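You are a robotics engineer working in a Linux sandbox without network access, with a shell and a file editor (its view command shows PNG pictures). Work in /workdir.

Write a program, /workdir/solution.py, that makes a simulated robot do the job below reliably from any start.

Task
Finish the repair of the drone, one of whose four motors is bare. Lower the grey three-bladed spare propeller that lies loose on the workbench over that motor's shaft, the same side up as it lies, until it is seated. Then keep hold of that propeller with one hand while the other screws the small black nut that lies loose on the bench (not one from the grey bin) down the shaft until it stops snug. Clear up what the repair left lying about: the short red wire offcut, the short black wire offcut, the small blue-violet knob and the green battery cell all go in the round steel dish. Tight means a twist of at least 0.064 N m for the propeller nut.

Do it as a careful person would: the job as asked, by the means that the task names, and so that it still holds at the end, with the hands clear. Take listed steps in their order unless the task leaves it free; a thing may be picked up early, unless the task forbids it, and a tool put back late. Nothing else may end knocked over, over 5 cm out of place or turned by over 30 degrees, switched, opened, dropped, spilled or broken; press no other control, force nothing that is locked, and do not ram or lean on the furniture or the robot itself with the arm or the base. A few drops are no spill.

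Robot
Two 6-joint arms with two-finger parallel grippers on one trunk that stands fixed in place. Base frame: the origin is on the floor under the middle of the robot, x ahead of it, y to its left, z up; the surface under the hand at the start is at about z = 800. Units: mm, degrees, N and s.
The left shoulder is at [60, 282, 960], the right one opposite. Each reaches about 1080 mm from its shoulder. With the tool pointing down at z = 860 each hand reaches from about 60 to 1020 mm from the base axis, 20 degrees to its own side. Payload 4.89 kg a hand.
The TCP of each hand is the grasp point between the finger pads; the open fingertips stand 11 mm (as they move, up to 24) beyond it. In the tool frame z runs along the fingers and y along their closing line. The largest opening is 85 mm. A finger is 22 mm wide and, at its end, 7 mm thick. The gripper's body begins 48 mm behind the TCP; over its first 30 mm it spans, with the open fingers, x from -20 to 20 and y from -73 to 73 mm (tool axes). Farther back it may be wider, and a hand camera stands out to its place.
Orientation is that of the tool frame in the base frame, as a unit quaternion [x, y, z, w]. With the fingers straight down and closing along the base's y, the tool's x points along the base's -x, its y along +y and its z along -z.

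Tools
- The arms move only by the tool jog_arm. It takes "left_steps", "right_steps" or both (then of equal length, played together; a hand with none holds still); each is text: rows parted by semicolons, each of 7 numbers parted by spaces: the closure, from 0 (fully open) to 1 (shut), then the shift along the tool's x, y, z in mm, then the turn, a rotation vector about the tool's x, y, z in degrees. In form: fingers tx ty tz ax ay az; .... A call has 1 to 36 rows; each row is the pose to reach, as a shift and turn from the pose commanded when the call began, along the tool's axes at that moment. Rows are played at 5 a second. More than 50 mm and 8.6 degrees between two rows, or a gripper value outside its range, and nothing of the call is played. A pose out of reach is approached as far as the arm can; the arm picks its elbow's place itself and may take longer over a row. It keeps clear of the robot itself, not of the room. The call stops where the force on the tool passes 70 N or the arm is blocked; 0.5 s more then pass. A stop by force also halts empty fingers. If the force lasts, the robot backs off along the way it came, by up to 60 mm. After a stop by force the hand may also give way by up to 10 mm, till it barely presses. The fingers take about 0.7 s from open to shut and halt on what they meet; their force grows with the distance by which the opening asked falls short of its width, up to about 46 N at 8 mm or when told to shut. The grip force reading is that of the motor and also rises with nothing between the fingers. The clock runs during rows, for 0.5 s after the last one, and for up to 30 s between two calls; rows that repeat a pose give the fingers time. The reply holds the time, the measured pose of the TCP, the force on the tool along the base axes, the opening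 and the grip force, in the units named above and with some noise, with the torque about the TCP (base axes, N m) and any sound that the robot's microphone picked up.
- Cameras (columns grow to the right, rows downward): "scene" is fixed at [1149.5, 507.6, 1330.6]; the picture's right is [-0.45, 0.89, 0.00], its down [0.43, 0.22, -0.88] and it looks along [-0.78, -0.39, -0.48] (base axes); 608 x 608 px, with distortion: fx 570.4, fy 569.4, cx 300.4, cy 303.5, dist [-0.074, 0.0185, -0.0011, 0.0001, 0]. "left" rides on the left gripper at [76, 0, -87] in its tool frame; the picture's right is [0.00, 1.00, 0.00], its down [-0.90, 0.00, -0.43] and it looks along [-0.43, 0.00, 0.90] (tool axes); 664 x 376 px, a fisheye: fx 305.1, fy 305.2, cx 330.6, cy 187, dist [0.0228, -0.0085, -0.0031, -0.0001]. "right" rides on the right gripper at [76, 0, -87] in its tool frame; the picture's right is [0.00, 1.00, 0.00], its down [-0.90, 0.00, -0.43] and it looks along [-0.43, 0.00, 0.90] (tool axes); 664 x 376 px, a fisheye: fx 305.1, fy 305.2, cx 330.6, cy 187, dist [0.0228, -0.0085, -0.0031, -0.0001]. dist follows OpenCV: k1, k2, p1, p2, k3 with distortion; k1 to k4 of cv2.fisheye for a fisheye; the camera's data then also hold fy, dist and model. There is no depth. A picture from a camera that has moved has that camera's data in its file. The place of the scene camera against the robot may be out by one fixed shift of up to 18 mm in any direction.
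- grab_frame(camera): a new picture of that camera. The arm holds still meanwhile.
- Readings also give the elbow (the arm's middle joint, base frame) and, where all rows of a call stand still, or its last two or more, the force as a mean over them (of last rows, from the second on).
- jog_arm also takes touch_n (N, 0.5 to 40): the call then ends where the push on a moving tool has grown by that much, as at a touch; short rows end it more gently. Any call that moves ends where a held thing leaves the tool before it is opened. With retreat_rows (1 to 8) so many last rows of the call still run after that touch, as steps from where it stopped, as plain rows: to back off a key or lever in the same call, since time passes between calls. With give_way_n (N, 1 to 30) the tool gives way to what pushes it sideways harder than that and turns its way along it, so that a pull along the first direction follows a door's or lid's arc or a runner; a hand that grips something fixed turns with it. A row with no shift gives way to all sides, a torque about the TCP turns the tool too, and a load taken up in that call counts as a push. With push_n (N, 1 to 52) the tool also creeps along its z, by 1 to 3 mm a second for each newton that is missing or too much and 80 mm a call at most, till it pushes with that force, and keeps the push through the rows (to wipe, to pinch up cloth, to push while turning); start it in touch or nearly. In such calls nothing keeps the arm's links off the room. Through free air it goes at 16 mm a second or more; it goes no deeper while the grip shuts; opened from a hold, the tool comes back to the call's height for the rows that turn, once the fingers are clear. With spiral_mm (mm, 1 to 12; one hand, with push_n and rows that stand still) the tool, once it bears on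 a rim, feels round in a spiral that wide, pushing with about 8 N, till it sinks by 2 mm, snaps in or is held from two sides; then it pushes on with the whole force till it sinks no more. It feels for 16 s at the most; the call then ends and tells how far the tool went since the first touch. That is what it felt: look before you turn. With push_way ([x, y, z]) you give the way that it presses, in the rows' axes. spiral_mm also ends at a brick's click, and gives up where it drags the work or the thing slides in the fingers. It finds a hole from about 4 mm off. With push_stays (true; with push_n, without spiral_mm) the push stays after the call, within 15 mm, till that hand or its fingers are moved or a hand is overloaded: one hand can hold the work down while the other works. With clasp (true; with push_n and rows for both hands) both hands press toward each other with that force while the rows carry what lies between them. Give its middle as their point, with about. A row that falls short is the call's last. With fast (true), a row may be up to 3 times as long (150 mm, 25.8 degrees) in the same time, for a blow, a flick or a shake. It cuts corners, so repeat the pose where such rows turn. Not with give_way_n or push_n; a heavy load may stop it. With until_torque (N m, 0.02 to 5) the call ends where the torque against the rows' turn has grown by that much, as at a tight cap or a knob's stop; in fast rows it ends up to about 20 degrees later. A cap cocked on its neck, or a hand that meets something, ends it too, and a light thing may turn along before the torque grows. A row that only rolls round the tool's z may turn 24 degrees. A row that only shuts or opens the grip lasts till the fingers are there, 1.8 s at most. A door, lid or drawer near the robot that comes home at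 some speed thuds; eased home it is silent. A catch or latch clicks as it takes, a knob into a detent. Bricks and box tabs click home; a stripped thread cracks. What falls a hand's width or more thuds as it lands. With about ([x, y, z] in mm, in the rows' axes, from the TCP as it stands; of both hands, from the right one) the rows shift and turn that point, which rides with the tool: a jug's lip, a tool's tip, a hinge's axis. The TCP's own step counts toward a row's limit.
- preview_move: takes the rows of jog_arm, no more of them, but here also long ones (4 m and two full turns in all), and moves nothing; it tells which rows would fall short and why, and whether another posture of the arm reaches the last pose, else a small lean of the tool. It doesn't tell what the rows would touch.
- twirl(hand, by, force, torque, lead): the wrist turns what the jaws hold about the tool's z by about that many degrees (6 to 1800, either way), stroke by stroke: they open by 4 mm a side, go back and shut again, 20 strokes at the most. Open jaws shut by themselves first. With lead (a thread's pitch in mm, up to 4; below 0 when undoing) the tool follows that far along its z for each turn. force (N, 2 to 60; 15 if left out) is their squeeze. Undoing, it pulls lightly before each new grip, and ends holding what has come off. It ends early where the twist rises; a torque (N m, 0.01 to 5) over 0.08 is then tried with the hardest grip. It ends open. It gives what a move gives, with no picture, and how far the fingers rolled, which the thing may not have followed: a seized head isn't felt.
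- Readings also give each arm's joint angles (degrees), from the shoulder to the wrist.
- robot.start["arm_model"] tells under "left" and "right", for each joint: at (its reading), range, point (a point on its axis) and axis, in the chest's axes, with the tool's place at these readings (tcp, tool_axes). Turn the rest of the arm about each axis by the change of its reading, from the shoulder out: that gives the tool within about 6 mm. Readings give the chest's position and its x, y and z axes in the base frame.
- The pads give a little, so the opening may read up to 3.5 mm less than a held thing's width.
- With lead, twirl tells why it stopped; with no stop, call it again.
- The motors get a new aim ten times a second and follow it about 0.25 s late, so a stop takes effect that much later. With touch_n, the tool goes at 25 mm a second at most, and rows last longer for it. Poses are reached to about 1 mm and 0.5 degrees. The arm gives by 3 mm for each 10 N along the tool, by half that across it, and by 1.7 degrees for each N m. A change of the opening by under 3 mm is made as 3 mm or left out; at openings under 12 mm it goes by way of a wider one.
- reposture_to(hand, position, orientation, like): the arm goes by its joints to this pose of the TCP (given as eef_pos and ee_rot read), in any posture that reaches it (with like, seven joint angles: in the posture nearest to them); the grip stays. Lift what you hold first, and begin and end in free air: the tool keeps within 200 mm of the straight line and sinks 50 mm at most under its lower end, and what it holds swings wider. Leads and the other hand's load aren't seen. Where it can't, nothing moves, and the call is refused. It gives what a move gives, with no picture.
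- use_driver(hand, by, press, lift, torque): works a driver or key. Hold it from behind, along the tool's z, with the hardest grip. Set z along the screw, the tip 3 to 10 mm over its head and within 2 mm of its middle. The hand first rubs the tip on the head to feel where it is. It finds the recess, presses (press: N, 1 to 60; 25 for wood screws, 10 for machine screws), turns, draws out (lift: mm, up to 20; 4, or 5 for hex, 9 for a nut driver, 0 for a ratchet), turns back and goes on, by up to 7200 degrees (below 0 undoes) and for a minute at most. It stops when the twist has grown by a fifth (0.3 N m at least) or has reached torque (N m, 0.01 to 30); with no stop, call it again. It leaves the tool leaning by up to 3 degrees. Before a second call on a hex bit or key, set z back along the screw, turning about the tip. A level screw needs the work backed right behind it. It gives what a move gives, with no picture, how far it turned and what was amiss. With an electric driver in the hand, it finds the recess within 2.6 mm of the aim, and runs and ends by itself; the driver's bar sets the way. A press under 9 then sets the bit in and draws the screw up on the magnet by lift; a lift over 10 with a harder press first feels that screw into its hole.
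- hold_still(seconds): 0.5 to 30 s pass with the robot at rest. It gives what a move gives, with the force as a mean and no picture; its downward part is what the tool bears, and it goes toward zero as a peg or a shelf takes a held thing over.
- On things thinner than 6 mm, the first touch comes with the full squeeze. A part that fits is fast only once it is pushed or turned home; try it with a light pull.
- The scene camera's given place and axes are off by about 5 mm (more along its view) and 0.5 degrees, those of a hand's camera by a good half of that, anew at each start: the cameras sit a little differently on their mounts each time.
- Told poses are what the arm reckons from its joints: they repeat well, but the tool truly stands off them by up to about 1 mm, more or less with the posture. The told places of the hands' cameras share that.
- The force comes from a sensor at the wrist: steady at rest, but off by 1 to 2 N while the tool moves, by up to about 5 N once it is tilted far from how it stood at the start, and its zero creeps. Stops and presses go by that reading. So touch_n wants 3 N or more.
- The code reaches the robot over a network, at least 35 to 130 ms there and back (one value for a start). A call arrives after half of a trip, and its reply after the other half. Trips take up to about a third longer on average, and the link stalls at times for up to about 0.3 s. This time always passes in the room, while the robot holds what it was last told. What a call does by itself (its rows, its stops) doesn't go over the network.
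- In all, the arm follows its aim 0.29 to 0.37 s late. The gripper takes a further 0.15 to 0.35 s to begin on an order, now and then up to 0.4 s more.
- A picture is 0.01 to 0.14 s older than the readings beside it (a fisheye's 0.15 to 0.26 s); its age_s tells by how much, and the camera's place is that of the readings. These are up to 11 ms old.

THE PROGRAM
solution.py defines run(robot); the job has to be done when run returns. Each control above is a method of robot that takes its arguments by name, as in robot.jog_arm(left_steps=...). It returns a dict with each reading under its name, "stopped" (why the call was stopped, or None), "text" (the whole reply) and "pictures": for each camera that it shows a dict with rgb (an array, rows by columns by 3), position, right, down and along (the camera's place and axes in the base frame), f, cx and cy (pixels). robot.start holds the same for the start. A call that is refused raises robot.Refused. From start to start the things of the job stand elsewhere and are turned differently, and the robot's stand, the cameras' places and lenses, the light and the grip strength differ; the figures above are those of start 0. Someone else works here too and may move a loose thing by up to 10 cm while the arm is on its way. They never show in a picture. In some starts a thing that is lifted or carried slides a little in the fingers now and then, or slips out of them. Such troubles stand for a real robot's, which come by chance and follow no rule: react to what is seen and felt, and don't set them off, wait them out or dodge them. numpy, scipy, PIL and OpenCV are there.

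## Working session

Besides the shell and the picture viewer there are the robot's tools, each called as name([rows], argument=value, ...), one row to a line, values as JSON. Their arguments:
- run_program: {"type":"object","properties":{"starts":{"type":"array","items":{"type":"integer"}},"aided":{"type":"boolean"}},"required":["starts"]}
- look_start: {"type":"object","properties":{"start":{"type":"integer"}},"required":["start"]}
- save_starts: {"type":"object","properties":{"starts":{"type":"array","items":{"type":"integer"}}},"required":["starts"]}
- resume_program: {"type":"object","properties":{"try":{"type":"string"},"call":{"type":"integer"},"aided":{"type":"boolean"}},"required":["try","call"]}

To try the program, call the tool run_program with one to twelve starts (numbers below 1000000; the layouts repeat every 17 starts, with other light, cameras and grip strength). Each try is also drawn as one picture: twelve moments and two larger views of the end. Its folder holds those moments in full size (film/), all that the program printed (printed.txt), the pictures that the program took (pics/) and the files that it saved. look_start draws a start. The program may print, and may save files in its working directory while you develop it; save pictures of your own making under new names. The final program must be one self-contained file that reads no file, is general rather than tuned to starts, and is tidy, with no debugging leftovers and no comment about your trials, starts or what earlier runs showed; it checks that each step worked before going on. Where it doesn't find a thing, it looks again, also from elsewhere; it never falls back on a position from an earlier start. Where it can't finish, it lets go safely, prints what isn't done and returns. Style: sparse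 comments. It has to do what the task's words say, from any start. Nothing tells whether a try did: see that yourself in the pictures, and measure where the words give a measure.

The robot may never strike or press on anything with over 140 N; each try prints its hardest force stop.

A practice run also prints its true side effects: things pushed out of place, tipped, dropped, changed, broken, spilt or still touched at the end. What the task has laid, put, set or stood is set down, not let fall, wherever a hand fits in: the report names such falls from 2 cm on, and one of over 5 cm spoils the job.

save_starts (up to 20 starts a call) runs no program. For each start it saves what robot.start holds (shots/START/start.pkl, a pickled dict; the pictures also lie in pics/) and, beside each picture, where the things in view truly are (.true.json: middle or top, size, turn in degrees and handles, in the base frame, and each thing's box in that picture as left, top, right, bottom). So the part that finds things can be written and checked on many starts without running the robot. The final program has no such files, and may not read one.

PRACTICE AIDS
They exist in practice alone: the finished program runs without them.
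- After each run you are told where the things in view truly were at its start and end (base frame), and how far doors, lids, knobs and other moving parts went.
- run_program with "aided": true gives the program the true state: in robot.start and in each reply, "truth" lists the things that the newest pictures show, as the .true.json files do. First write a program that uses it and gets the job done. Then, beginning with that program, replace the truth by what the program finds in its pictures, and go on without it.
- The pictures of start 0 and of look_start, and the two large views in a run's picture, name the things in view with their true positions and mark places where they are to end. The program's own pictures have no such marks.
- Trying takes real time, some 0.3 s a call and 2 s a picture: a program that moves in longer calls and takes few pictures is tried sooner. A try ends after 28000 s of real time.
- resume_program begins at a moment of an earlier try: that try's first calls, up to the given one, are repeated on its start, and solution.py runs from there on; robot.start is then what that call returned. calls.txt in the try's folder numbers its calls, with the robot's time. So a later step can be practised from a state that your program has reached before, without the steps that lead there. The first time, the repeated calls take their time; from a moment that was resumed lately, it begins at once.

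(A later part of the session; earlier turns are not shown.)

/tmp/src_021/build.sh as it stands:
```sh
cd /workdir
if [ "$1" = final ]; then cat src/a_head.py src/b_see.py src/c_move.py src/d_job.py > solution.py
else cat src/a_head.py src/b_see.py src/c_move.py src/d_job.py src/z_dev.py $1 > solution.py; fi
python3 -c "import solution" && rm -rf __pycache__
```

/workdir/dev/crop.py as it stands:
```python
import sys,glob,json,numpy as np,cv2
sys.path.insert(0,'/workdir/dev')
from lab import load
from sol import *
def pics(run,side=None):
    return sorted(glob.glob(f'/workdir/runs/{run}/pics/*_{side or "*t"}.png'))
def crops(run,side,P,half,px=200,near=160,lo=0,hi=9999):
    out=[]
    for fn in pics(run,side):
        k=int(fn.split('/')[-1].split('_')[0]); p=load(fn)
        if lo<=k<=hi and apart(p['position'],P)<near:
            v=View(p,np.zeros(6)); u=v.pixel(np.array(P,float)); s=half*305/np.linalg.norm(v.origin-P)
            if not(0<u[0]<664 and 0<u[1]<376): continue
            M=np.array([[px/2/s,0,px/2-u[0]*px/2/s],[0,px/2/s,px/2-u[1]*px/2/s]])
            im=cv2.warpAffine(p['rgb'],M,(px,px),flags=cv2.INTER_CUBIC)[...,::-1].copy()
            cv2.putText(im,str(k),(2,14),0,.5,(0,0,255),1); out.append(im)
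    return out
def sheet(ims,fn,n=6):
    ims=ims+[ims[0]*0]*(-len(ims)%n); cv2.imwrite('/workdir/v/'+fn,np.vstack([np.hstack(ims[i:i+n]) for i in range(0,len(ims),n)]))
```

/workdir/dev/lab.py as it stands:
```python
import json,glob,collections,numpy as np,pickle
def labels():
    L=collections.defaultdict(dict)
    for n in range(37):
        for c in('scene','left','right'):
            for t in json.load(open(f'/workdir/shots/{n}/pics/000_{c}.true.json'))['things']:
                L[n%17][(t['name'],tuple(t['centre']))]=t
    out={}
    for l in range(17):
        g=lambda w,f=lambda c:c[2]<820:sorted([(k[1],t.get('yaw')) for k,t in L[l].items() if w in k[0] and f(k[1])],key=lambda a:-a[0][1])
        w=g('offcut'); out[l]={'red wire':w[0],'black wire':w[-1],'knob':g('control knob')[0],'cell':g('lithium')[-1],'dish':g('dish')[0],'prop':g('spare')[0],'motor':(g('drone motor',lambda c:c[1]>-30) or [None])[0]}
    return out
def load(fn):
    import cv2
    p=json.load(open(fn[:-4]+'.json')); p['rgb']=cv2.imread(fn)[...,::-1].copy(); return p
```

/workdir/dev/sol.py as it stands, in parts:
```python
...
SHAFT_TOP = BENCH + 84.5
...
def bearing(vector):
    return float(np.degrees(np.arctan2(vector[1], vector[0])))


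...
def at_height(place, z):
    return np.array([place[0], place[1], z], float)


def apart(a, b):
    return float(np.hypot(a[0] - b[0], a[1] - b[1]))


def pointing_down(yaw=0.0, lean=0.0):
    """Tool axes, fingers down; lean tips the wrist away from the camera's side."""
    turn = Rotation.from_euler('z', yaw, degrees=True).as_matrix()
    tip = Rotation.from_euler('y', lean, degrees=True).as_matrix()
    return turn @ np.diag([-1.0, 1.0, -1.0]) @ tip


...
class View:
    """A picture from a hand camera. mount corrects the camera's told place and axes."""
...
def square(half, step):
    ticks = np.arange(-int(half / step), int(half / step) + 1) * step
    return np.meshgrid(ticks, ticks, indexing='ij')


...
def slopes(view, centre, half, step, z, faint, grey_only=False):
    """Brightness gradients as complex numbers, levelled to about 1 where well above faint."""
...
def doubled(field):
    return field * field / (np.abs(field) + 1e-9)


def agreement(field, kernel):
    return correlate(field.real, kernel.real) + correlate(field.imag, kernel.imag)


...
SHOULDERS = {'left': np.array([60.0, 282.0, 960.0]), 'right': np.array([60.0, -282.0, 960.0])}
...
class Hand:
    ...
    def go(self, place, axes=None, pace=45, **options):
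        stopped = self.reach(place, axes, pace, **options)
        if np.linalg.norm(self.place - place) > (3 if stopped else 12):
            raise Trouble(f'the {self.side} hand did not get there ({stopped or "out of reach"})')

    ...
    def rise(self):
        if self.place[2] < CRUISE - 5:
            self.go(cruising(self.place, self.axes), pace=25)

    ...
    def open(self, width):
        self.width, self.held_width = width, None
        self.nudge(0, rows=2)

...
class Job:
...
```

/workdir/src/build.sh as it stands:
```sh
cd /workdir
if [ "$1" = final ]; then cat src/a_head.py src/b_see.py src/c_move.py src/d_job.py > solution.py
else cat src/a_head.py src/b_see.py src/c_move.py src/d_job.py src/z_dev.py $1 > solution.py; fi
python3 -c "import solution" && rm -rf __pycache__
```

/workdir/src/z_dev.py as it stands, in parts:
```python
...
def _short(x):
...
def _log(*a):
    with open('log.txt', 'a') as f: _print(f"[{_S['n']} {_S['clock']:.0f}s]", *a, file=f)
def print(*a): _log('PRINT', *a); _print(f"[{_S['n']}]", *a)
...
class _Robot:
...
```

resume_program(try="033_start203", call=108, aided=true)

```text
start 203: the program ran to its end; ended at 197 s after 8 calls; force stops 0; side effects: nut fr is still touched; spare prop cw is still touched; picture: runs/037_start203/film.png
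truly, at the start (base frame, mm): drone motor middle [752.0, 77.0, 859.0], turned to 0.0 degrees (shut 0.0, open 360.0); clockwise spare propeller middle [467.0, 433.0, 805.0], turned -83.0 degrees; lithium cell middle [410.0, -88.0, 809.0], turned -166.0 degrees; steel parts dish middle [444.0, -211.0, 815.0], turned 95.0 degrees; control knob middle [532.0, -61.0, 810.0], turned 159.0 degrees; wire offcut middle [470.0, 26.0, 802.0], turned 161.0 degrees; wire offcut middle [580.0, 9.0, 802.0], turned 168.0 degrees; pitch stick middle [688.0, 364.0, 861.0], turned to 0.0 degrees (shut -28.0, open 28.0); throttle stick middle [676.0, 456.0, 858.0], turned to -28.0 degrees (shut -28.0, open 28.0); arming switch middle [721.0, 472.0, 858.0], turned to -0.0 degrees (shut 0.0, open 40.0); radio power switch middle [684.0, 414.0, 846.0], slid to -0.0 (shut 0.0, open 8.0); radio transmitter middle [690.0, 410.0, 821.0], turned -90.0 degrees; deep kit box catch middle [635.0, -254.0, 854.0], turned to 90.0 degrees (shut 0.0, open 90.0); propeller nut middle [701.0, -110.0, 879.0], turned 180.0 degrees; anticlockwise propeller middle [692.0, -97.0, 873.0], turned 180.0 degrees; drone motor middle [701.0, -110.0, 859.0], turned to -0.0 degrees (shut 0.0, open 360.0)
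truly, at the end (base frame, mm): drone motor middle [753.0, 77.0, 859.0], turned to -14.1 degrees (shut 0.0, open 360.0); clockwise spare propeller middle [769.0, 78.0, 873.0], turned 68.0 degrees; lithium cell middle [410.0, -88.0, 809.0], turned -166.0 degrees; steel parts dish middle [444.0, -211.0, 815.0], turned 95.0 degrees; control knob middle [532.0, -61.0, 810.0], turned 159.0 degrees; wire offcut middle [470.0, 26.0, 802.0], turned 161.0 degrees; wire offcut middle [580.0, 9.0, 802.0], turned 168.0 degrees; propeller nut middle [752.0, 77.0, 927.0], turned 123.0 degrees; test probe middle [706.0, 165.0, 805.0], turned 177.0 degrees; anticlockwise propeller middle [692.0, -97.0, 873.0], turned 180.0 degrees; propeller nut middle [701.0, -110.0, 879.0], turned 180.0 degrees; drone motor middle [701.0, -110.0, 859.0], turned to 0.0 degrees (shut 0.0, open 360.0); quadcopter drone middle [850.0, -48.0, 858.0], turned 165.0 degrees; black power lead middle [816.0, -100.0, 858.0]; test probe middle [716.0, 221.0, 805.0], turned 174.0 degrees; brown power lead middle [816.0, -105.0, 855.0]
truly, parts that move: drone motor turns from 0 (shut) to 360 (open) degrees: 0 at the start, 0 to 0 on the way, 0 at the end; pitch stick turns from -28 (shut) to 28 (open) degrees: 0 at the start, 0 to 0 on the way, 0 at the end; throttle stick turns from -28 (shut) to 28 (open) degrees: -28 at the start, -28 to -28 on the way, -28 at the end; arming switch turns from 0 (shut) to 40 (open) degrees: -0 at the start, -0 to -0 on the way, -0 at the end; radio power switch slides from 0 (shut) to 8 (open) mm: -0 at the start, -0 to -0 on the way, -0 at the end; deep kit box catch turns from 0 (shut) to 90 (open) degrees: 90 at the start, 90 to 90 on the way, 90 at the end; drone motor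 turns from 0 (shut) to 360 (open) degrees: -0 at the start, -0 to -0 on the way, 0 at the end; drone motor turns from 0 (shut) to 360 (open) degrees: -15.3 at the start, -15.3 to -14.1 on the way, -14.1 at the end
```

```bash
cd /workdir && cut -c1-400 runs/037_start203/log.txt
```

```text
[0 0s] start [689.1  42.4 873.5] yaw29/lean-46 15.5 [-0.2 -1.3  0.1] L [753.  176.4 959.1] [-0.1 -0.2  0. ] [20.4, 43.5, 0.0, 102.5, 196.1, 70.6, 10.1] [('one motor', [753.0, 77.0, 859.0], None, None), ('propeller', [769.0, 78.0, 873.0], 68.0, 0)]
[1 195s] over [689.1  42.3 873.5] yaw29/lean-46 15.5 [-0.3 -0.9  0.1] L [752.2  77.5 959.4] [ 0.1  0.2 -0.2] [20.4, 43.5, 0.0, 102.5, 196.0, 70.6, 10.1] [('one motor', [753.0, 77.0, 859.0], None, None), ('propeller', [769.0, 78.0, 873.0], 69.0, 0)]
[2 197s] down [689.1  42.3 873.5] yaw29/lean-46 15.5 [-0.5 -1.3  0.4] L [752.2  77.4 950.4] [ 0.3 -0.2 -0.4] [20.4, 43.5, 0.0, 102.5, 196.0, 70.6, 10.1] [('one motor', [753.0, 77.0, 859.0], None, None), ('propeller', [769.0, 78.0, 873.0], 68.0, 0)]
```

```bash
cd /workdir && cat > dev/e23.py <<'E'

def run(robot):
    R = _Robot(robot); job = Job(R); hand = job.right; left = job.left
    _log(robot.start['text'])
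    def show(t):
        r = robot.grab_frame(camera='left'); q2 = robot.grab_frame(camera='right'); q3 = robot.grab_frame(camera='scene')
        _log(t, hand.place, _short(hand.axes), hand.opening, hand.force, 'L', left.place, left.force, job.right.readings['right_joint angles'], [(q['name'][-9:], q['centre'], q.get('yaw'), q.get('tilt')) for q in q3['truth'] if ('spare' in q['name'] or 'motor' in q['name'] or 'quad' in q['name'])])
    show('start')
E
sh src/build.sh dev/e23.py
```

```text
(no output)
```

resume_program(try="033_start203", call=109, aided=true)

```text
start 203: the program ran to its end; ended at 195 s after 3 calls; force stops 0; side effects: nut fr is still touched; spare prop cw is still touched; picture: runs/038_start203/film.png
truly, at the start (base frame, mm): drone motor middle [752.0, 77.0, 859.0], turned to 0.0 degrees (shut 0.0, open 360.0); clockwise spare propeller middle [467.0, 433.0, 805.0], turned -83.0 degrees; lithium cell middle [410.0, -88.0, 809.0], turned -166.0 degrees; steel parts dish middle [444.0, -211.0, 815.0], turned 95.0 degrees; control knob middle [532.0, -61.0, 810.0], turned 159.0 degrees; wire offcut middle [470.0, 26.0, 802.0], turned 161.0 degrees; wire offcut middle [580.0, 9.0, 802.0], turned 168.0 degrees; pitch stick middle [688.0, 364.0, 861.0], turned to 0.0 degrees (shut -28.0, open 28.0); throttle stick middle [676.0, 456.0, 858.0], turned to -28.0 degrees (shut -28.0, open 28.0); arming switch middle [721.0, 472.0, 858.0], turned to -0.0 degrees (shut 0.0, open 40.0); radio power switch middle [684.0, 414.0, 846.0], slid to -0.0 (shut 0.0, open 8.0); radio transmitter middle [690.0, 410.0, 821.0], turned -90.0 degrees; deep kit box catch middle [635.0, -254.0, 854.0], turned to 90.0 degrees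 (shut 0.0, open 90.0); propeller nut middle [701.0, -110.0, 879.0], turned 180.0 degrees; anticlockwise propeller middle [692.0, -97.0, 873.0], turned 180.0 degrees; drone motor middle [701.0, -110.0, 859.0], turned to -0.0 degrees (shut 0.0, open 360.0)
truly, at the end (base frame, mm): drone motor middle [747.0, 77.0, 860.0], turned to -26.7 degrees (shut 0.0, open 360.0); clockwise spare propeller middle [763.0, 78.0, 874.0], turned 72.0 degrees; lithium cell middle [410.0, -88.0, 809.0], turned -166.0 degrees; steel parts dish middle [444.0, -211.0, 815.0], turned 95.0 degrees; control knob middle [532.0, -61.0, 810.0], turned 159.0 degrees; wire offcut middle [470.0, 26.0, 802.0], turned 161.0 degrees; wire offcut middle [580.0, 9.0, 802.0], turned 168.0 degrees; propeller nut middle [753.0, 77.0, 935.0], turned 123.0 degrees; test probe middle [706.0, 165.0, 805.0], turned 177.0 degrees; anticlockwise propeller middle [659.0, -85.0, 874.0], turned 170.0 degrees; propeller nut middle [666.0, -99.0, 880.0], turned 170.0 degrees; drone motor middle [665.0, -99.0, 860.0], turned to -0.2 degrees (shut 0.0, open 360.0); quadcopter drone middle [823.0, -63.0, 859.0], turned 156.0 degrees; black power lead middle [781.0, -108.0, 858.0]; brown power lead middle [780.0, -113.0, 855.0]; drone power socket middle [773.0, -124.0, 885.0], turned 156.0 degrees
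truly, parts that move: drone motor turns from 0 (shut) to 360 (open) degrees: 0 at the start, 0 to 0 on the way, 0 at the end; pitch stick turns from -28 (shut) to 28 (open) degrees: 0 at the start, 0 to 0 on the way, 0 at the end; throttle stick turns from -28 (shut) to 28 (open) degrees: -28 at the start, -28 to -28 on the way, -28 at the end; arming switch turns from 0 (shut) to 40 (open) degrees: -0 at the start, -0 to -0 on the way, -0 at the end; radio power switch slides from 0 (shut) to 8 (open) mm: -0 at the start, -0 to -0 on the way, -0 at the end; deep kit box catch turns from 0 (shut) to 90 (open) degrees: 90 at the start, 90 to 90 on the way, 90 at the end; drone motor turns from 0 (shut) to 360 (open) degrees: -0 at the start, -0 to -0 on the way, 0 at the end; drone motor turns from 0 (shut) to 360 (open) degrees: -15.3 at the start, -15.3 to -14.1 on the way, -14.1 at the end
```

```bash
cd /workdir && cut -c1-600 runs/038_start203/log.txt
```

```text
[0 0s] clock: 195.1
left_eef_pos: [752.4, 76.9, 959.0]
left_ee_rot: [0.483, 0.875, 0.001, -0.001]
left_force: [0.4, -0.1, 0.0]
left_wrist_torque: [0.02, 0.05, -0.01]
left_opening: 8.0
left_grasp_force: 50.4
left_joint angles: [16.4, 40.8, 0.0, 61.0, 101.6, 90.2, -41.3]
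left_elbow: [325.0, 335.0, 1282.2]
right_eef_pos: [689.3, 42.7, 872.2]
right_ee_rot: [-0.151, 0.883, 0.258, 0.361]
right_force: [-1.0, 0.4, -0.1]
right_wrist_torque: [0.04, 0.12, 0.17]
right_opening: 15.5
right_grasp_force: 25.6
right_joint angles: [20.4, 43.6, 0.0, 102.4, 195.9, 70.4, 10.1]
right_elbow: [332.0, -312.1, 1267.8]
left joints allow a turn about the tool's z of: [130.0, -210.0]
chest position: [-0.1, -0.0, 960.2]
chest axes: [[1.0, -0.0001, -0.0001], [0.0001, 1.0, 0.0], [0.0001, 0.0, 1.0]]
[0 0s] start [689.3  42.7 872.2] yaw29/lean-46 15.5 [-1.   0.4 -0.1] L [752.4  76.9 959. ] [ 0.4 -0.1  0. ] [20.4, 43.6, 0.0, 102.4, 195.9, 70.4, 10.1] [('one motor', [747.0, 77.0, 860.0], None, None), ('propeller', [763.0, 78.0, 874.0], 72.0, 0), ('one motor', [665.0, -99.0, 860.0], None, None), ('ter drone', [823.0, -63.0, 859.0], 156.0, 0)]
```

```bash
cd /workdir && cat > dev/e23.py <<'E'

def run(robot):
    R = _Robot(robot); job = Job(R); hand = job.right; left = job.left
    def show(t):
        q3 = robot.grab_frame(camera='scene')
        _log(t, hand.place, hand.opening, hand.force, 'L', left.place, left.force, job.right.readings['right_joint angles'], [(q['name'][-9:], q['centre'], q.get('yaw')) for q in q3['truth'] if ('spare' in q['name'] or 'motor' in q['name'] or 'quad' in q['name'])])
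    hand.width = 11; left.width = 0; left.held_width = 8.0
    axes = pointing_down(bearing(SHOULDERS['right'] - np.array([752.5, 77.3, 884.5])) + 95)
    left.go(np.array([752.5, 77.3, 960]), axes, pace=35); show('over')
    for k in range(5):
        left.go(np.array([752.5, 177.3, 960]), axes, pace=35); show('back')
        left.go(np.array([752.5, 77.3, 960]), axes, pace=35); show('over')
    for k in range(5):
        R.hold_still(seconds=10); show('wait')
E
sh src/build.sh dev/e23.py
```

```text
(no output)
```

resume_program(try="033_start203", call=108, aided=true)

```text
start 203: the program ran to its end; ended at 267 s after 32 calls; force stops 0; side effects: nut fr is still touched; spare prop cw is still touched; picture: runs/039_start203/film.png
truly, at the start (base frame, mm): drone motor middle [752.0, 77.0, 859.0], turned to 0.0 degrees (shut 0.0, open 360.0); clockwise spare propeller middle [467.0, 433.0, 805.0], turned -83.0 degrees; lithium cell middle [410.0, -88.0, 809.0], turned -166.0 degrees; steel parts dish middle [444.0, -211.0, 815.0], turned 95.0 degrees; control knob middle [532.0, -61.0, 810.0], turned 159.0 degrees; wire offcut middle [470.0, 26.0, 802.0], turned 161.0 degrees; wire offcut middle [580.0, 9.0, 802.0], turned 168.0 degrees; pitch stick middle [688.0, 364.0, 861.0], turned to 0.0 degrees (shut -28.0, open 28.0); throttle stick middle [676.0, 456.0, 858.0], turned to -28.0 degrees (shut -28.0, open 28.0); arming switch middle [721.0, 472.0, 858.0], turned to -0.0 degrees (shut 0.0, open 40.0); radio power switch middle [684.0, 414.0, 846.0], slid to -0.0 (shut 0.0, open 8.0); radio transmitter middle [690.0, 410.0, 821.0], turned -90.0 degrees; deep kit box catch middle [635.0, -254.0, 854.0], turned to 90.0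 degrees (shut 0.0, open 90.0); propeller nut middle [701.0, -110.0, 879.0], turned 180.0 degrees; anticlockwise propeller middle [692.0, -97.0, 873.0], turned 180.0 degrees; drone motor middle [701.0, -110.0, 859.0], turned to -0.0 degrees (shut 0.0, open 360.0)
truly, at the end (base frame, mm): drone motor middle [753.0, 77.0, 859.0], turned to -14.3 degrees (shut 0.0, open 360.0); clockwise spare propeller middle [769.0, 78.0, 873.0], turned 69.0 degrees; lithium cell middle [410.0, -88.0, 809.0], turned -166.0 degrees; steel parts dish middle [444.0, -211.0, 815.0], turned 95.0 degrees; control knob middle [532.0, -61.0, 810.0], turned 159.0 degrees; wire offcut middle [470.0, 26.0, 802.0], turned 161.0 degrees; wire offcut middle [580.0, 9.0, 802.0], turned 168.0 degrees; propeller nut middle [752.0, 77.0, 937.0], turned 122.0 degrees; test probe middle [706.0, 165.0, 805.0], turned 177.0 degrees; anticlockwise propeller middle [692.0, -97.0, 873.0], turned 180.0 degrees; propeller nut middle [701.0, -110.0, 879.0], turned 180.0 degrees; drone motor middle [701.0, -110.0, 859.0], turned to 0.0 degrees (shut 0.0, open 360.0); quadcopter drone middle [850.0, -48.0, 858.0], turned 165.0 degrees; black power lead middle [816.0, -100.0, 858.0]; test probe middle [716.0, 221.0, 805.0], turned 174.0 degrees; brown power lead middle [816.0, -105.0, 855.0]
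truly, parts that move: drone motor turns from 0 (shut) to 360 (open) degrees: 0 at the start, 0 to 0 on the way, 0 at the end; pitch stick turns from -28 (shut) to 28 (open) degrees: 0 at the start, 0 to 0 on the way, 0 at the end; throttle stick turns from -28 (shut) to 28 (open) degrees: -28 at the start, -28 to -28 on the way, -28 at the end; arming switch turns from 0 (shut) to 40 (open) degrees: -0 at the start, -0 to -0 on the way, -0 at the end; radio power switch slides from 0 (shut) to 8 (open) mm: -0 at the start, -0 to -0 on the way, -0 at the end; deep kit box catch turns from 0 (shut) to 90 (open) degrees: 90 at the start, 90 to 90 on the way, 90 at the end; drone motor turns from 0 (shut) to 360 (open) degrees: -0 at the start, -0 to -0 on the way, 0 at the end; drone motor turns from 0 (shut) to 360 (open) degrees: -15.3 at the start, -15.3 to -14.1 on the way, -14.3 at the end
```

```bash
cd /workdir && grep -v "seconds" runs/039_start203/log.txt | cut -c1-330
```

```text
[1 195s] over [689.1  42.3 873.5] 15.5 [-0.5 -0.4  0.1] L [752.2  77.2 959.9] [ 0.4  0.  -0.1] [20.4, 43.5, 0.0, 102.5, 196.0, 70.6, 10.1] [('one motor', [753.0, 77.0, 859.0], None), ('propeller', [769.0, 78.0, 873.0], 68.0), ('one motor', [701.0, -110.0, 859.0], None), ('ter drone', [850.0, -48.0, 858.0], 165.0)]
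[2 197s] back [689.1  42.4 873.5] 15.5 [-0.6 -2.3  0.1] L [752. 177. 960.] [ 0.4 -0.3 -0.3] [20.4, 43.5, 0.0, 102.5, 196.1, 70.7, 10.2] [('one motor', [753.0, 77.0, 859.0], None), ('propeller', [769.0, 78.0, 873.0], 68.0), ('one motor', [701.0, -110.0, 859.0], None), ('ter drone', [850.0, -48.0, 858.0], 165.0)]
[3 199s] over [689.1  42.3 873.5] 15.5 [-0.8 -1.3  0. ] L [752.1  77.4 959.9] [ 0.3  0.4 -0.4] [20.4, 43.5, 0.0, 102.5, 196.0, 70.6, 10.1] [('one motor', [753.0, 77.0, 859.0], None), ('propeller', [769.0, 78.0, 873.0], 68.0), ('one motor', [701.0, -110.0, 859.0], None), ('ter drone', [850.0, -48.0, 858.0], 165.0)]
[4 200s] back [689.1  42.4 873.5] 15.5 [-0.4 -1.9 -0.2] L [752.9 177.4 960.1] [-0.2 -0.4 -0.2] [20.4, 43.5, 0.0, 102.5, 196.1, 70.7, 10.2] [('one motor', [753.0, 77.0, 859.0], None), ('propeller', [769.0, 78.0, 873.0], 68.0), ('one motor', [701.0, -110.0, 859.0], None), ('ter drone', [850.0, -48.0, 858.0], 165.0)]
[5 202s] over [689.1  42.3 873.5] 15.5 [-0.6 -1.   0.2] L [752.2  77.  959.7] [ 0.2  0.4 -0.3] [20.4, 43.5, 0.0, 102.5, 196.0, 70.6, 10.1] [('one motor', [753.0, 77.0, 859.0], None), ('propeller', [769.0, 78.0, 873.0], 69.0), ('one motor', [701.0, -110.0, 859.0], None), ('ter drone', [850.0, -48.0, 858.0], 165.0)]
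[6 204s] back [689.1  42.4 873.5] 15.5 [-0.9 -2.5  0. ] L [753.2 177.8 960. ] [-0.1 -0.4 -0.3] [20.4, 43.5, 0.0, 102.5, 196.1, 70.7, 10.2] [('one motor', [753.0, 77.0, 859.0], None), ('propeller', [769.0, 78.0, 873.0], 68.0), ('one motor', [701.0, -110.0, 859.0], None), ('ter drone', [850.0, -48.0, 858.0], 165.0)]
[7 206s] over [689.1  42.3 873.5] 15.5 [-0.5 -1.   0.1] L [752.5  77.1 960.4] [ 0.4  0.8 -0.7] [20.4, 43.5, 0.0, 102.5, 196.0, 70.6, 10.1] [('one motor', [753.0, 77.0, 859.0], None), ('propeller', [769.0, 78.0, 873.0], 69.0), ('one motor', [701.0, -110.0, 859.0], None), ('ter drone', [850.0, -48.0, 858.0], 165.0)]
[8 207s] back [689.1  42.3 873.5] 15.5 [-0.5 -1.8  0.3] L [752.3 177.2 960.7] [-0.2 -0.2 -0.6] [20.4, 43.5, 0.0, 102.5, 196.1, 70.7, 10.2] [('one motor', [753.0, 77.0, 859.0], None), ('propeller', [769.0, 78.0, 873.0], 68.0), ('one motor', [701.0, -110.0, 859.0], None), ('ter drone', [850.0, -48.0, 858.0], 165.0)]
[9 209s] over [689.1  42.3 873.5] 15.5 [-0.7 -1.   0.2] L [752.6  77.3 959.4] [-0.1  0.3  0.1] [20.4, 43.5, 0.0, 102.5, 196.0, 70.6, 10.1] [('one motor', [753.0, 77.0, 859.0], None), ('propeller', [769.0, 78.0, 873.0], 69.0), ('one motor', [701.0, -110.0, 859.0], None), ('ter drone', [850.0, -48.0, 858.0], 165.0)]
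[10 211s] back [689.1  42.4 873.5] 15.5 [-0.2 -1.8 -0.2] L [752.9 177.7 959.7] [ 0.2 -0.4 -0.4] [20.4, 43.5, 0.0, 102.5, 196.1, 70.7, 10.2] [('one motor', [753.0, 77.0, 859.0], None), ('propeller', [769.0, 78.0, 873.0], 68.0), ('one motor', [701.0, -110.0, 859.0], None), ('ter drone', [850.0, -48.0, 858.0], 165.0)]
[11 213s] over [689.1  42.3 873.5] 15.5 [-0.1 -1.3 -0.4] L [752.2  76.4 960.4] [-0.2  0.8  0.2] [20.4, 43.5, 0.0, 102.5, 196.0, 70.6, 10.1] [('one motor', [753.0, 77.0, 859.0], None), ('propeller', [769.0, 78.0, 873.0], 69.0), ('one motor', [701.0, -110.0, 859.0], None), ('ter drone', [850.0, -48.0, 858.0], 165.0)]
[12 223s] wait [689.1  42.3 873.5] 15.5 [-0.1 -1.3 -0.4] L [752.2  76.4 960.4] [-0.2  0.8  0.2] [20.4, 43.5, 0.0, 102.5, 196.0, 70.6, 10.1] [('one motor', [753.0, 77.0, 859.0], None), ('propeller', [769.0, 78.0, 873.0], 69.0), ('one motor', [701.0, -110.0, 859.0], None), ('ter drone', [850.0, -48.0, 858.0], 165.0)]
[13 234s] wait [689.1  42.3 873.5] 15.5 [-0.1 -1.3 -0.4] L [752.2  76.4 960.4] [-0.2  0.8  0.2] [20.4, 43.5, 0.0, 102.5, 196.0, 70.6, 10.1] [('one motor', [753.0, 77.0, 859.0], None), ('propeller', [769.0, 78.0, 873.0], 69.0), ('one motor', [701.0, -110.0, 859.0], None), ('ter drone', [850.0, -48.0, 858.0], 165.0)]
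[14 245s] wait [689.1  42.3 873.5] 15.5 [-0.1 -1.3 -0.4] L [752.2  76.4 960.4] [-0.2  0.8  0.2] [20.4, 43.5, 0.0, 102.5, 196.0, 70.6, 10.1] [('one motor', [753.0, 77.0, 859.0], None), ('propeller', [769.0, 78.0, 873.0], 69.0), ('one motor', [701.0, -110.0, 859.0], None), ('ter drone', [850.0, -48.0, 858.0], 165.0)]
[15 256s] wait [689.1  42.3 873.5] 15.5 [-0.1 -1.3 -0.4] L [752.2  76.4 960.4] [-0.2  0.8  0.2] [20.4, 43.5, 0.0, 102.5, 196.0, 70.6, 10.1] [('one motor', [753.0, 77.0, 859.0], None), ('propeller', [769.0, 78.0, 873.0], 69.0), ('one motor', [701.0, -110.0, 859.0], None), ('ter drone', [850.0, -48.0, 858.0], 165.0)]
[16 266s] wait [689.1  42.3 873.5] 15.5 [-0.1 -1.3 -0.4] L [752.2  76.4 960.4] [-0.2  0.8  0.2] [20.4, 43.5, 0.0, 102.5, 196.0, 70.6, 10.1] [('one motor', [753.0, 77.0, 859.0], None), ('propeller', [769.0, 78.0, 873.0], 69.0), ('one motor', [701.0, -110.0, 859.0], None), ('ter drone', [850.0, -48.0, 858.0], 165.0)]
```

```bash
cd /workdir && sed -n '196,240p' runs/033_start203/calls.txt | tr '\n' ';'; echo; grep -h -B3 "aim_nut" runs/029*/log.txt runs/030*/log.txt | grep -E "find_shaft_top" | awk '{print $NF}' | tr '\n' ' '; echo; grep -H "spiral" runs/029*/log.txt runs/030*/log.txt | cut -c6-220; grep -h "lower_onto_shaft" runs/029*/log.txt runs/030*/log.txt | awk '{print $NF}' | tr '\n' ' '; cat dev/mg2.py | head -40
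```

```text
196 456.6 s preview_move;197 458.8 s jog_arm;198 458.9 s grab_frame;199 459.0 s preview_move;200 461.4 s jog_arm;201 461.6 s grab_frame;202 467.0 s jog_arm;203 468.6 s jog_arm;204 471.1 s jog_arm;205 472.9 s jog_arm;206 474.5 s jog_arm;207 474.6 s preview_move;208 476.2 s jog_arm;209 478.1 s jog_arm;210 478.2 s grab_frame;211 479.6 s preview_move;212 481.6 s jog_arm;213 481.8 s grab_frame;214 482.3 s preview_move;215 483.9 s jog_arm;216 484.0 s grab_frame;217 484.6 s preview_move;218 486.4 s jog_arm;219 486.5 s grab_frame;220 487.1 s preview_move;221 488.9 s jog_arm;222 489.1 s grab_frame;223 489.6 s preview_move;224 491.4 s jog_arm;225 491.5 s grab_frame;226 492.2 s preview_move;227 494.3 s jog_arm;228 494.4 s grab_frame;229 495.0 s preview_move;230 497.6 s jog_arm;231 499.8 s jog_arm;232 499.9 s grab_frame;233 501.4 s preview_move;234 504.0 s jog_arm;235 505.5 s jog_arm;236 508.1 s jog_arm;237 510.1 s jog_arm;238 511.3 s jog_arm;239 512.7 s jog_arm;240 514.9 s jog_arm;
s0.51) s0.57) s0.52) s0.56) s0.56) s0.53) s0.58) s0.55) s0.47) s0.52) s0.56) s0.42) s0.63) s0.54) s0.50) s0.47) s0.60) s0.50) s0.52) s0.41) 
029_start14/log.txt:[68 133s]   l {'push_n': 8, 'spiral_mm': 3} [702.3, -22.0, 898.5] F [-0.4, -0.8, 2.3] op 12.9 the left tool went since the first touch: [1.3, 0.9, -14.1] stopped in row 6 (left hand): it sank and
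029_start17/log.txt:[67 126s]   l {'push_n': 8, 'spiral_mm': 3} [750.4, 76.1, 897.8] F [0.0, 1.3, -0.2] op 13.2 the left tool went since the first touch: [-0.9, -2.3, -13.9] stopped in row 6 (left hand): it sank and
029_start18/log.txt:[67 121s]   l {'push_n': 8, 'spiral_mm': 3} [802.4, 77.5, 898.6] F [0.2, -1.0, 0.8] op 13.1 the left tool went since the first touch: [1.4, 0.0, -13.8] stopped in row 6 (left hand): it sank and b
029_start22/log.txt:[67 115s]   l {'push_n': 8, 'spiral_mm': 3} [701.3, 76.6, 898.3] F [-0.7, -1.1, 0.7] op 13.2 the left tool went since the first touch: [0.8, 0.2, -13.8] stopped in row 6 (left hand): it sank and 
030_start100/log.txt:[158 269s]   l {'push_n': 8, 'spiral_mm': 3} [700.8, 29.1, 907.4] F [1.5, -4.1, 8.2] op 8.1 the left tool went since the first touch: [-1.0, 2.0, -0.3]
030_start101/log.txt:[66 118s]   l {'push_n': 8, 'spiral_mm': 3} [752.4, 78.1, 898.1] F [2.0, -0.2, 2.7] op 13.3 the left tool went since the first touch: [1.2, 1.3, -13.9] stopped in row 6 (left hand): it sank and 
030_start105/log.txt:[67 119s]   l {'push_n': 8, 'spiral_mm': 3} [751.2, -20.7, 898.8] F [1.2, -0.4, 1.3] op 13.2 the left tool went since the first touch: [0.9, 1.5, -13.8] stopped in row 6 (left hand): it sank and
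030_start106/log.txt:[66 123s]   l {'push_n': 8, 'spiral_mm': 3} [702.4, -21.5, 899.3] F [0.7, -0.1, 2.3] op 12.7 the left tool went since the first touch: [1.3, 1.3, -13.7] stopped in row 6 (left hand): it sank and
030_start107/log.txt:[67 122s]   l {'push_n': 8, 'spiral_mm': 3} [698.9, 77.2, 898.3] F [1.0, -0.8, 1.3] op 13.1 the left tool went since the first touch: [-0.7, -1.8, -13.8] stopped in row 6 (left hand): it sank an
030_start109/log.txt:[70 121s]   l {'push_n': 8, 'spiral_mm': 3} [801.3, 29.4, 897.9] F [-0.3, -0.2, 2.5] op 13.2 the left tool went since the first touch: [0.7, 2.0, -13.9] stopped in row 6 (left hand): it sank and
030_start110/log.txt:[67 115s]   l {'push_n': 8, 'spiral_mm': 3} [749.3, 76.6, 898.4] F [-0.5, -1.2, 1.5] op 13.3 the left tool went since the first touch: [-1.3, -1.5, -13.9] stopped in row 6 (left hand): it sank a
030_start111/log.txt:[66 116s]   l {'push_n': 8, 'spiral_mm': 3} [701.3, -22.1, 898.0] F [-0.7, 0.0, 2.7] op 13.2 the left tool went since the first touch: [1.0, -0.8, -13.8] stopped in row 6 (left hand): it sank an
14.70 3.40 14.49 4.29 14.60 4.40 14.99 4.29 14.30 3.99 14.49 4.10 15.10 4.50 14.81 4.50 14.48 0 14.51 4.10 14.41 4.30 14.80 4.20 14.70 4.00 14.71 4.10 13.51 4.01 14.90 4.50 14.19 4.40 14.58 4.30 14.30 4.20 14.80 4.40 import sys; sys.path.insert(0,'/workdir/dev')
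from crop import *
import lab, os
from multiprocessing import Pool
cv2.setNumThreads(1)
L=lab.labels()
OPT=[2]
def fd(v,c,h,f): return find_circles(v,c,h,[(DISH_RADIUS,DISH_RIM,0),(FLOOR_RADIUS,DISH_FLOOR,0)],1.0,f,True)
def one(run):
    n=int(run.split('start')[1]); T=L[n%17]; P=at_height(T['dish'][0],830); out=[]
    R=[load(f) for f in pics(run,'right')[1:]]
    for k,p in enumerate(R[:70]):
        v=View(p,np.zeros(6)); d=apart(v.origin,P); h=v.origin[2]
        u=v.pixel(P)
        if k==2: kind='over'
        elif d<130 and h>1030 and 60<u[1]<300 and k>2: kind='close'
        elif d<130 and h<1030 and 40<u[1]<300: kind='carry'
        else: kind=None
        if kind: out.append((kind,run,[(fd(v,P,12,f).score) for f in OPT]))
    F=[load(f) for f in pics(run,'left')[1:]]
    for p in F[:2]+F[2:16:4]+R[:1]:
        v=View(p,np.zeros(6))
        if np.abs(v.centre-P)[:2].max()>.65*v.half+60: out.append(('false',run,[fd(v,v.centre,.65*v.half,f).score for f in OPT]))
    return out
if __name__=='__main__':
    runs=[r for r in sorted(os.listdir('runs')) if r[:3] in sys.argv[1:]]
    with Pool(2) as p: A=sum(p.map(one,runs),[])
    for kind in('over','close','carry','false'):
        a=np.array([x[2] for x in A if x[0]==kind]); print(kind,len(a))
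        for j,f in enumerate(OPT): print('  ',f,np.percentile(a[:,j],[0,2,10,50,90,98,100]).round(2))
```

View /workdir/runs/033_start203/film.png

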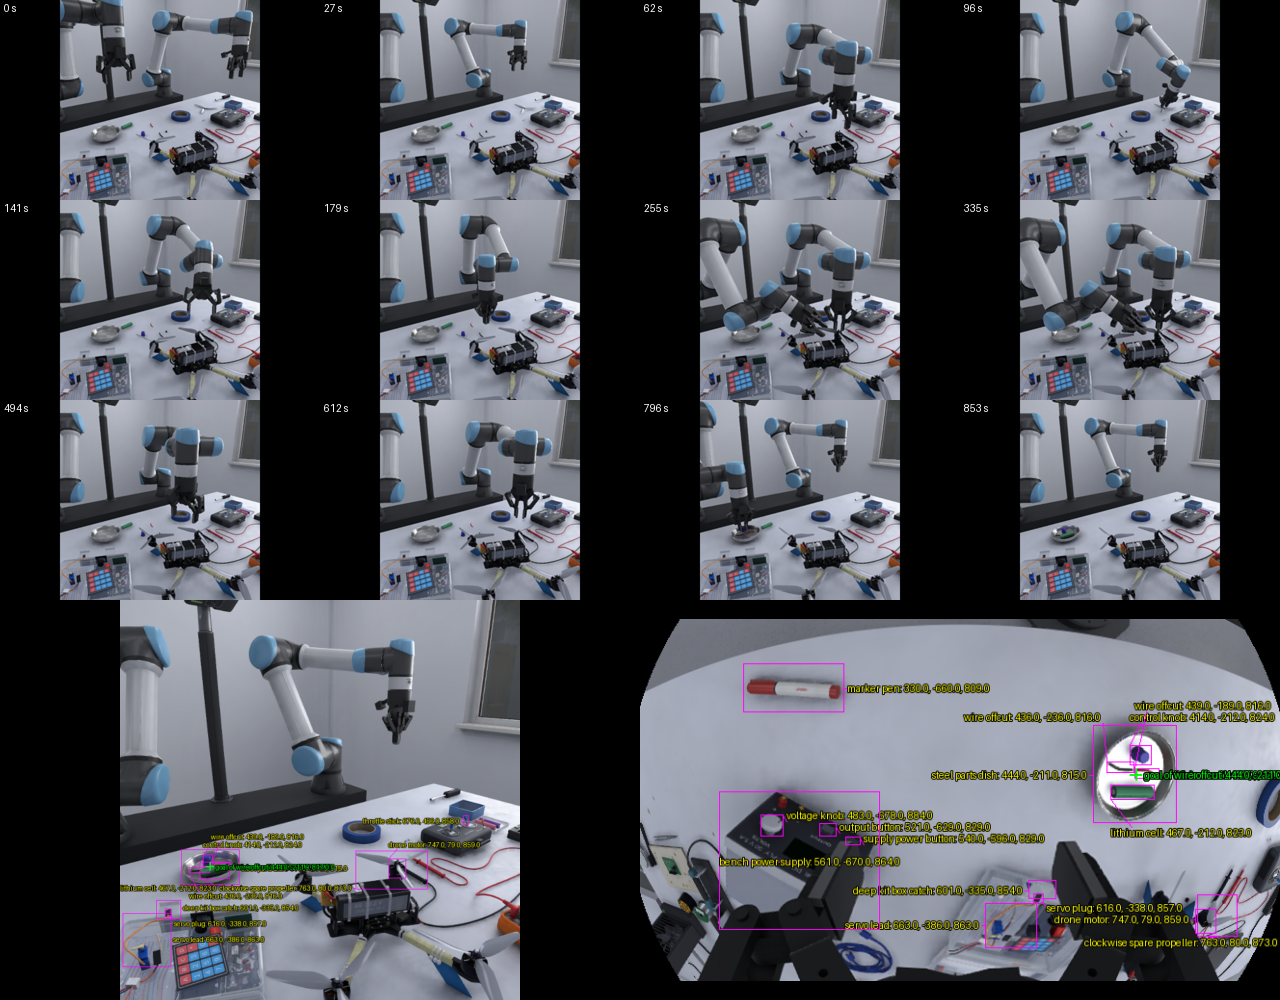

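```bash
cd /workdir && sed -n '241,300p' runs/033_start203/calls.txt | sed 's/jog_arm/j/; s/grab_frame/G/; s/preview_move/p/' | tr '\n' ';'; echo; python3 - <<'E'
import json,glob
for f in sorted(glob.glob('/workdir/runs/033_start203/pics/*_left.json'))[25:]:
    j=json.load(open(f)); print(f[-13:-10], [round(x) for x in j['position']], [round(x,2) for x in j['along']])
E
```

```text
241 516.6 s j;242 519.0 s j;243 520.8 s j;244 522.8 s j;245 523.0 s p;246 524.6 s j;247 526.4 s j;248 526.5 s G;249 528.1 s p;250 529.9 s j;251 530.0 s G;252 530.6 s p;253 532.6 s j;254 532.8 s G;255 533.4 s p;256 535.2 s j;257 535.3 s G;258 535.7 s p;259 537.5 s j;260 537.6 s G;261 538.6 s p;262 540.6 s j;263 540.7 s G;264 541.4 s p;265 544.0 s j;266 546.2 s j;267 546.3 s G;268 547.5 s p;269 550.1 s j;270 551.5 s j;271 554.1 s j;272 556.1 s j;273 557.4 s j;274 558.8 s j;275 561.0 s j;276 562.9 s j;277 565.3 s j;278 567.1 s j;279 568.5 s j;280 568.6 s p;281 570.9 s j;282 572.8 s j;283 572.9 s G;284 573.9 s p;285 575.7 s j;286 575.8 s G;287 576.3 s p;288 578.3 s j;289 578.5 s G;290 578.9 s p;291 580.7 s j;292 580.9 s G;293 581.5 s p;294 583.1 s j;295 583.3 s G;296 583.8 s p;297 585.6 s j;298 585.7 s G;299 586.3 s p;300 588.1 s j;
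207 [725, 6, 1047] [0.12, 0.41, -0.9]
210 [674, 100, 1047] [0.41, -0.12, -0.9]
236 [724, 6, 1047] [0.12, 0.41, -0.9]
239 [674, 101, 1047] [0.41, -0.12, -0.9]
249 [500, 80, 1047] [0.39, -0.18, -0.9]
252 [511, 2, 1047] [0.35, 0.25, -0.9]
255 [494, 49, 1118] [0.43, 0.01, -0.9]
258 [661, 71, 1047] [0.4, -0.14, -0.9]
261 [514, 121, 1116] [0.43, -0.01, -0.9]
264 [674, -5, 1047] [0.33, 0.28, -0.9]
268 [750, -75, 1047] [-0.08, 0.43, -0.9]
272 [822, 124, 1047] [-0.33, -0.28, -0.9]
289 [658, 70, 1047] [0.41, -0.14, -0.9]
292 [504, 78, 1047] [0.39, -0.18, -0.9]
295 [509, 2, 1047] [0.35, 0.25, -0.9]
298 [654, 46, 1118] [0.43, -0.0, -0.91]
301 [672, -3, 1047] [0.33, 0.28, -0.9]
304 [751, -74, 1048] [-0.08, 0.42, -0.9]
308 [821, 124, 1047] [-0.33, -0.28, -0.9]
325 [657, 71, 1047] [0.41, -0.14, -0.9]
328 [504, 78, 1047] [0.39, -0.18, -0.9]
331 [509, 3, 1047] [0.35, 0.25, -0.9]
335 [653, 45, 1117] [0.43, 0.0, -0.9]
338 [684, 120, 1117] [0.43, -0.0, -0.9]
341 [514, 120, 1117] [0.43, 0.0, -0.9]
344 [674, -4, 1048] [0.32, 0.28, -0.9]
347 [752, -74, 1047] [-0.08, 0.42, -0.9]
351 [822, 124, 1047] [-0.33, -0.28, -0.9]
368 [657, 72, 1047] [0.4, -0.14, -0.9]
371 [504, 77, 1047] [0.39, -0.18, -0.9]
374 [508, 2, 1047] [0.35, 0.25, -0.9]
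377 [654, 45, 1117] [0.43, 0.0, -0.9]
380 [672, -5, 1047] [0.33, 0.28, -0.9]
383 [752, -74, 1048] [-0.08, 0.42, -0.9]
387 [822, 124, 1047] [-0.33, -0.28, -0.9]
391 [706, 164, 1047] [0.08, -0.42, -0.9]
```

```bash
cd /workdir && grep -n grab_frame runs/033_start203/calls.txt | sed -n '30,42p' | tr '\n' ';'; cat > dev/e23.py <<'E'

def run(robot):
    R = _Robot(robot); job = Job(R); left = job.left
    _log(robot.start['text'])
    q3 = robot.grab_frame(camera='left')
    _log([(q['name'][-9:], q['centre'], q.get('yaw'), q.get('tilt')) for q in q3['truth'] if ('spare' in q['name'] or 'motor' in q['name'] or 'nut' in q['name'])])
    robot.grab_frame(camera='scene')
    left.width = left.opening
    try: left.rise()
    except Trouble as t: _log(t)
    _log(left.readings['text'])
E
sh src/build.sh dev/e23.py
```

```text
198:198 458.9 s grab_frame;201:201 461.6 s grab_frame;210:210 478.2 s grab_frame;213:213 481.8 s grab_frame;216:216 484.0 s grab_frame;219:219 486.5 s grab_frame;222:222 489.1 s grab_frame;225:225 491.5 s grab_frame;228:228 494.4 s grab_frame;232:232 499.9 s grab_frame;248:248 526.5 s grab_frame;251:251 530.0 s grab_frame;254:254 532.8 s grab_frame;
```

resume_program(try="033_start203", call=236, aided=true)

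```text
start 203: the program ran to its end; ended at 510 s after 3 calls; force stops 0; side effects: nut fr tipped; picture: runs/040_start203/film.png
truly, at the start (base frame, mm): drone motor middle [752.0, 77.0, 859.0], turned to 0.0 degrees (shut 0.0, open 360.0); clockwise spare propeller middle [467.0, 433.0, 805.0], turned -83.0 degrees; lithium cell middle [410.0, -88.0, 809.0], turned -166.0 degrees; steel parts dish middle [444.0, -211.0, 815.0], turned 95.0 degrees; control knob middle [532.0, -61.0, 810.0], turned 159.0 degrees; wire offcut middle [470.0, 26.0, 802.0], turned 161.0 degrees; wire offcut middle [580.0, 9.0, 802.0], turned 168.0 degrees; pitch stick middle [688.0, 364.0, 861.0], turned to 0.0 degrees (shut -28.0, open 28.0); throttle stick middle [676.0, 456.0, 858.0], turned to -28.0 degrees (shut -28.0, open 28.0); arming switch middle [721.0, 472.0, 858.0], turned to -0.0 degrees (shut 0.0, open 40.0); radio power switch middle [684.0, 414.0, 846.0], slid to -0.0 (shut 0.0, open 8.0); radio transmitter middle [690.0, 410.0, 821.0], turned -90.0 degrees; deep kit box catch middle [635.0, -254.0, 854.0], turned to 90.0 degrees (shut 0.0, open 90.0); propeller nut middle [701.0, -110.0, 879.0], turned 180.0 degrees; anticlockwise propeller middle [692.0, -97.0, 873.0], turned 180.0 degrees; drone motor middle [701.0, -110.0, 859.0], turned to -0.0 degrees (shut 0.0, open 360.0)
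truly, at the end (base frame, mm): drone motor middle [746.0, 79.0, 859.0], turned to -23.8 degrees (shut 0.0, open 360.0); clockwise spare propeller middle [763.0, 80.0, 873.0], turned 69.0 degrees; lithium cell middle [410.0, -88.0, 809.0], turned -166.0 degrees; steel parts dish middle [444.0, -211.0, 815.0], turned 95.0 degrees; control knob middle [532.0, -61.0, 810.0], turned 159.0 degrees; wire offcut middle [470.0, 26.0, 802.0], turned 161.0 degrees; wire offcut middle [580.0, 9.0, 802.0], turned 168.0 degrees; propeller nut middle [730.0, 45.0, 804.0], turned 92.0 degrees; quadcopter drone middle [822.0, -61.0, 858.0], turned 156.0 degrees; propeller nut middle [665.0, -97.0, 879.0], turned 165.0 degrees; anticlockwise propeller middle [660.0, -82.0, 873.0], turned 165.0 degrees; drone motor middle [665.0, -97.0, 859.0], turned to -5.4 degrees (shut 0.0, open 360.0); drone battery plug middle [772.0, -122.0, 897.0], turned 156.0 degrees; black battery lead middle [784.0, -125.0, 915.0]; black power lead middle [780.0, -106.0, 858.0]; drone power socket middle [772.0, -122.0, 885.0], turned 156.0 degrees
truly, parts that move: drone motor turns from 0 (shut) to 360 (open) degrees: 0 at the start, 0 to 0 on the way, 0 at the end; pitch stick turns from -28 (shut) to 28 (open) degrees: 0 at the start, 0 to 0 on the way, 0 at the end; throttle stick turns from -28 (shut) to 28 (open) degrees: -28 at the start, -28 to -28 on the way, -28 at the end; arming switch turns from 0 (shut) to 40 (open) degrees: -0 at the start, -0 to -0 on the way, -0 at the end; radio power switch slides from 0 (shut) to 8 (open) mm: -0 at the start, -0 to -0 on the way, -0 at the end; deep kit box catch turns from 0 (shut) to 90 (open) degrees: 90 at the start, 90 to 90 on the way, 90 at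 the end; drone motor turns from 0 (shut) to 360 (open) degrees: -0 at the start, -0 to -0 on the way, -0 at the end; drone motor turns from 0 (shut) to 360 (open) degrees: -26.7 at the start, -26.7 to -26.7 on the way, -26.7 at the end
```

```bash
cd /workdir && grep -v "right_\|chest" runs/040_start203/log.txt | cut -c1-330
```

```text
[0 0s] clock: 508.1
left_eef_pos: [730.7, 44.3, 855.4]
left_ee_rot: [-0.222, 0.975, 0.006, 0.003]
left_force: [-3.1, -0.1, 29.2]
left_wrist_torque: [0.4, 0.37, 0.1]
left_opening: 0.0
left_grasp_force: 37.7
left_joint angles: [19.4, 45.2, 0.0, 69.3, 114.3, 90.7, 45.1]
left_elbow: [342.0, 313.0, 1260.2]
left joints allow a turn about the tool's z of: [220.0, -130.0]
[0 0s] [('one motor', [746.0, 79.0, 859.0], None, None), ('propeller', [763.0, 80.0, 873.0], 70.0, 0), ('eller nut', [730.0, 45.0, 804.0], 92.0, 95), ('one motor', [665.0, -97.0, 859.0], None, None), ('eller nut', [665.0, -97.0, 879.0], 165.0, 0)]
[1 510s] the left hand did not get there (out of reach)
[1 510s] clock: 510.4
left_eef_pos: [729.5, 45.4, 945.9]
left_ee_rot: [-0.22, 0.976, 0.002, 0.0]
left_force: [-0.5, -0.1, -0.8]
left_wrist_torque: [0.01, -0.05, -0.03]
left_opening: 0.0
left_grasp_force: 38.1
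left_joint angles: [19.2, 40.4, 0.0, 63.7, 104.1, 90.2, 44.7]
left_elbow: [318.0, 323.0, 1284.0]
left joints allow a turn about the tool's z of: [220.0, -130.0]
```

```bash
cd /workdir && cat > dev/mg3.py <<'E'
import sys; sys.path.insert(0,'/workdir/dev')
from crop import *
import lab, os
from multiprocessing import Pool
cv2.setNumThreads(1)
L=lab.labels()
def maps(v,P,half,rings,faint):
    step=0.2
    reach = max(ring[0] for ring in rings) + 6 * step
    x, y = square(reach, step); outward = np.exp(1j * np.arctan2(y, x)); scores = 0
    for radius, z, sign in rings:
        field = slopes(v, P, half + reach, step, z, faint)
        band = np.exp(-0.5 * ((np.hypot(x, y) - radius) / (1.5 * step)) ** 2)
        kernel = outward * band / band.sum()
        scores += sign * agreement(field, kernel) if sign else agreement(doubled(field), doubled(kernel))
    scores=scores/len(rings); n=len(scores); t=(np.arange(n)-(n-1)/2)*step
    X,Y=np.meshgrid(t,t,indexing='ij'); near=np.hypot(X,Y)<6; 
    k=np.argmax(np.where(near,scores,-9)); x0,y0=X.flat[k],Y.flat[k]
    far=(np.hypot(X-x0,Y-y0)>3)&(np.abs(X)<half)&(np.abs(Y)<half)
    k2=np.argmax(np.where(far,scores,-9))
    return scores.flat[k],scores.flat[k2],np.hypot(X.flat[k2]-x0,Y.flat[k2]-y0)
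def one(run):
    n=int(run.split('start')[1]); P=at_height(L[n%17]['motor'][0],SHAFT_TOP); out=[]
    for fn in pics(run,'left'):
        j=json.load(open(fn[:-4]+'.json'))
        if abs(j['position'][2]-1037)<3 and abs(j['along'][2]+.9)<.02 and apart(j['position'],P)<90:
            v=View(load(fn),np.zeros(6))
            out.append((run,fn[-12:-9],*maps(v,P,20,[(2.4,SHAFT_TOP,-1)],60)))
    return out
if __name__=='__main__':
    runs=[r for r in sorted(os.listdir('runs')) if r[:3] in sys.argv[1:]]
    with Pool(2) as p: A=sum(p.map(one,runs),[])
    print(' | '.join(f'{a[0][-3:]} {a[2]:.2f} {a[3]:.2f} d{a[4]:.0f}' for a in A))
E
python3 dev/mg3.py 029 030 033
```

```text
t10 0.52 0.32 d6 | t14 0.57 0.27 d20 | t16 0.52 0.28 d10 | t17 0.57 0.30 d10 | t18 0.56 0.30 d20 | t22 0.53 0.31 d10 | t26 0.59 0.26 d10 | rt6 0.55 0.27 d18 | 100 0.47 0.31 d11 | 101 0.52 0.28 d27 | 102 0.57 0.30 d10 | 103 0.43 0.29 d10 | 104 0.63 0.29 d10 | 105 0.54 0.28 d10 | 106 0.51 0.26 d10 | 107 0.47 0.30 d9 | 108 0.60 0.30 d18 | 109 0.50 0.29 d10 | 110 0.53 0.28 d9 | 111 0.41 0.30 d11 | 200 0.60 0.28 d21 | 201 0.43 0.26 d21 | 202 0.45 0.27 d20 | 203 0.51 0.31 d24 | 204 0.55 0.31 d19 | 205 0.56 0.28 d10 | 206 0.53 0.29 d20 | 208 0.46 0.29 d10 | 209 0.56 0.30 d10 | 210 0.61 0.30 d11 | 211 0.51 0.30 d10
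```

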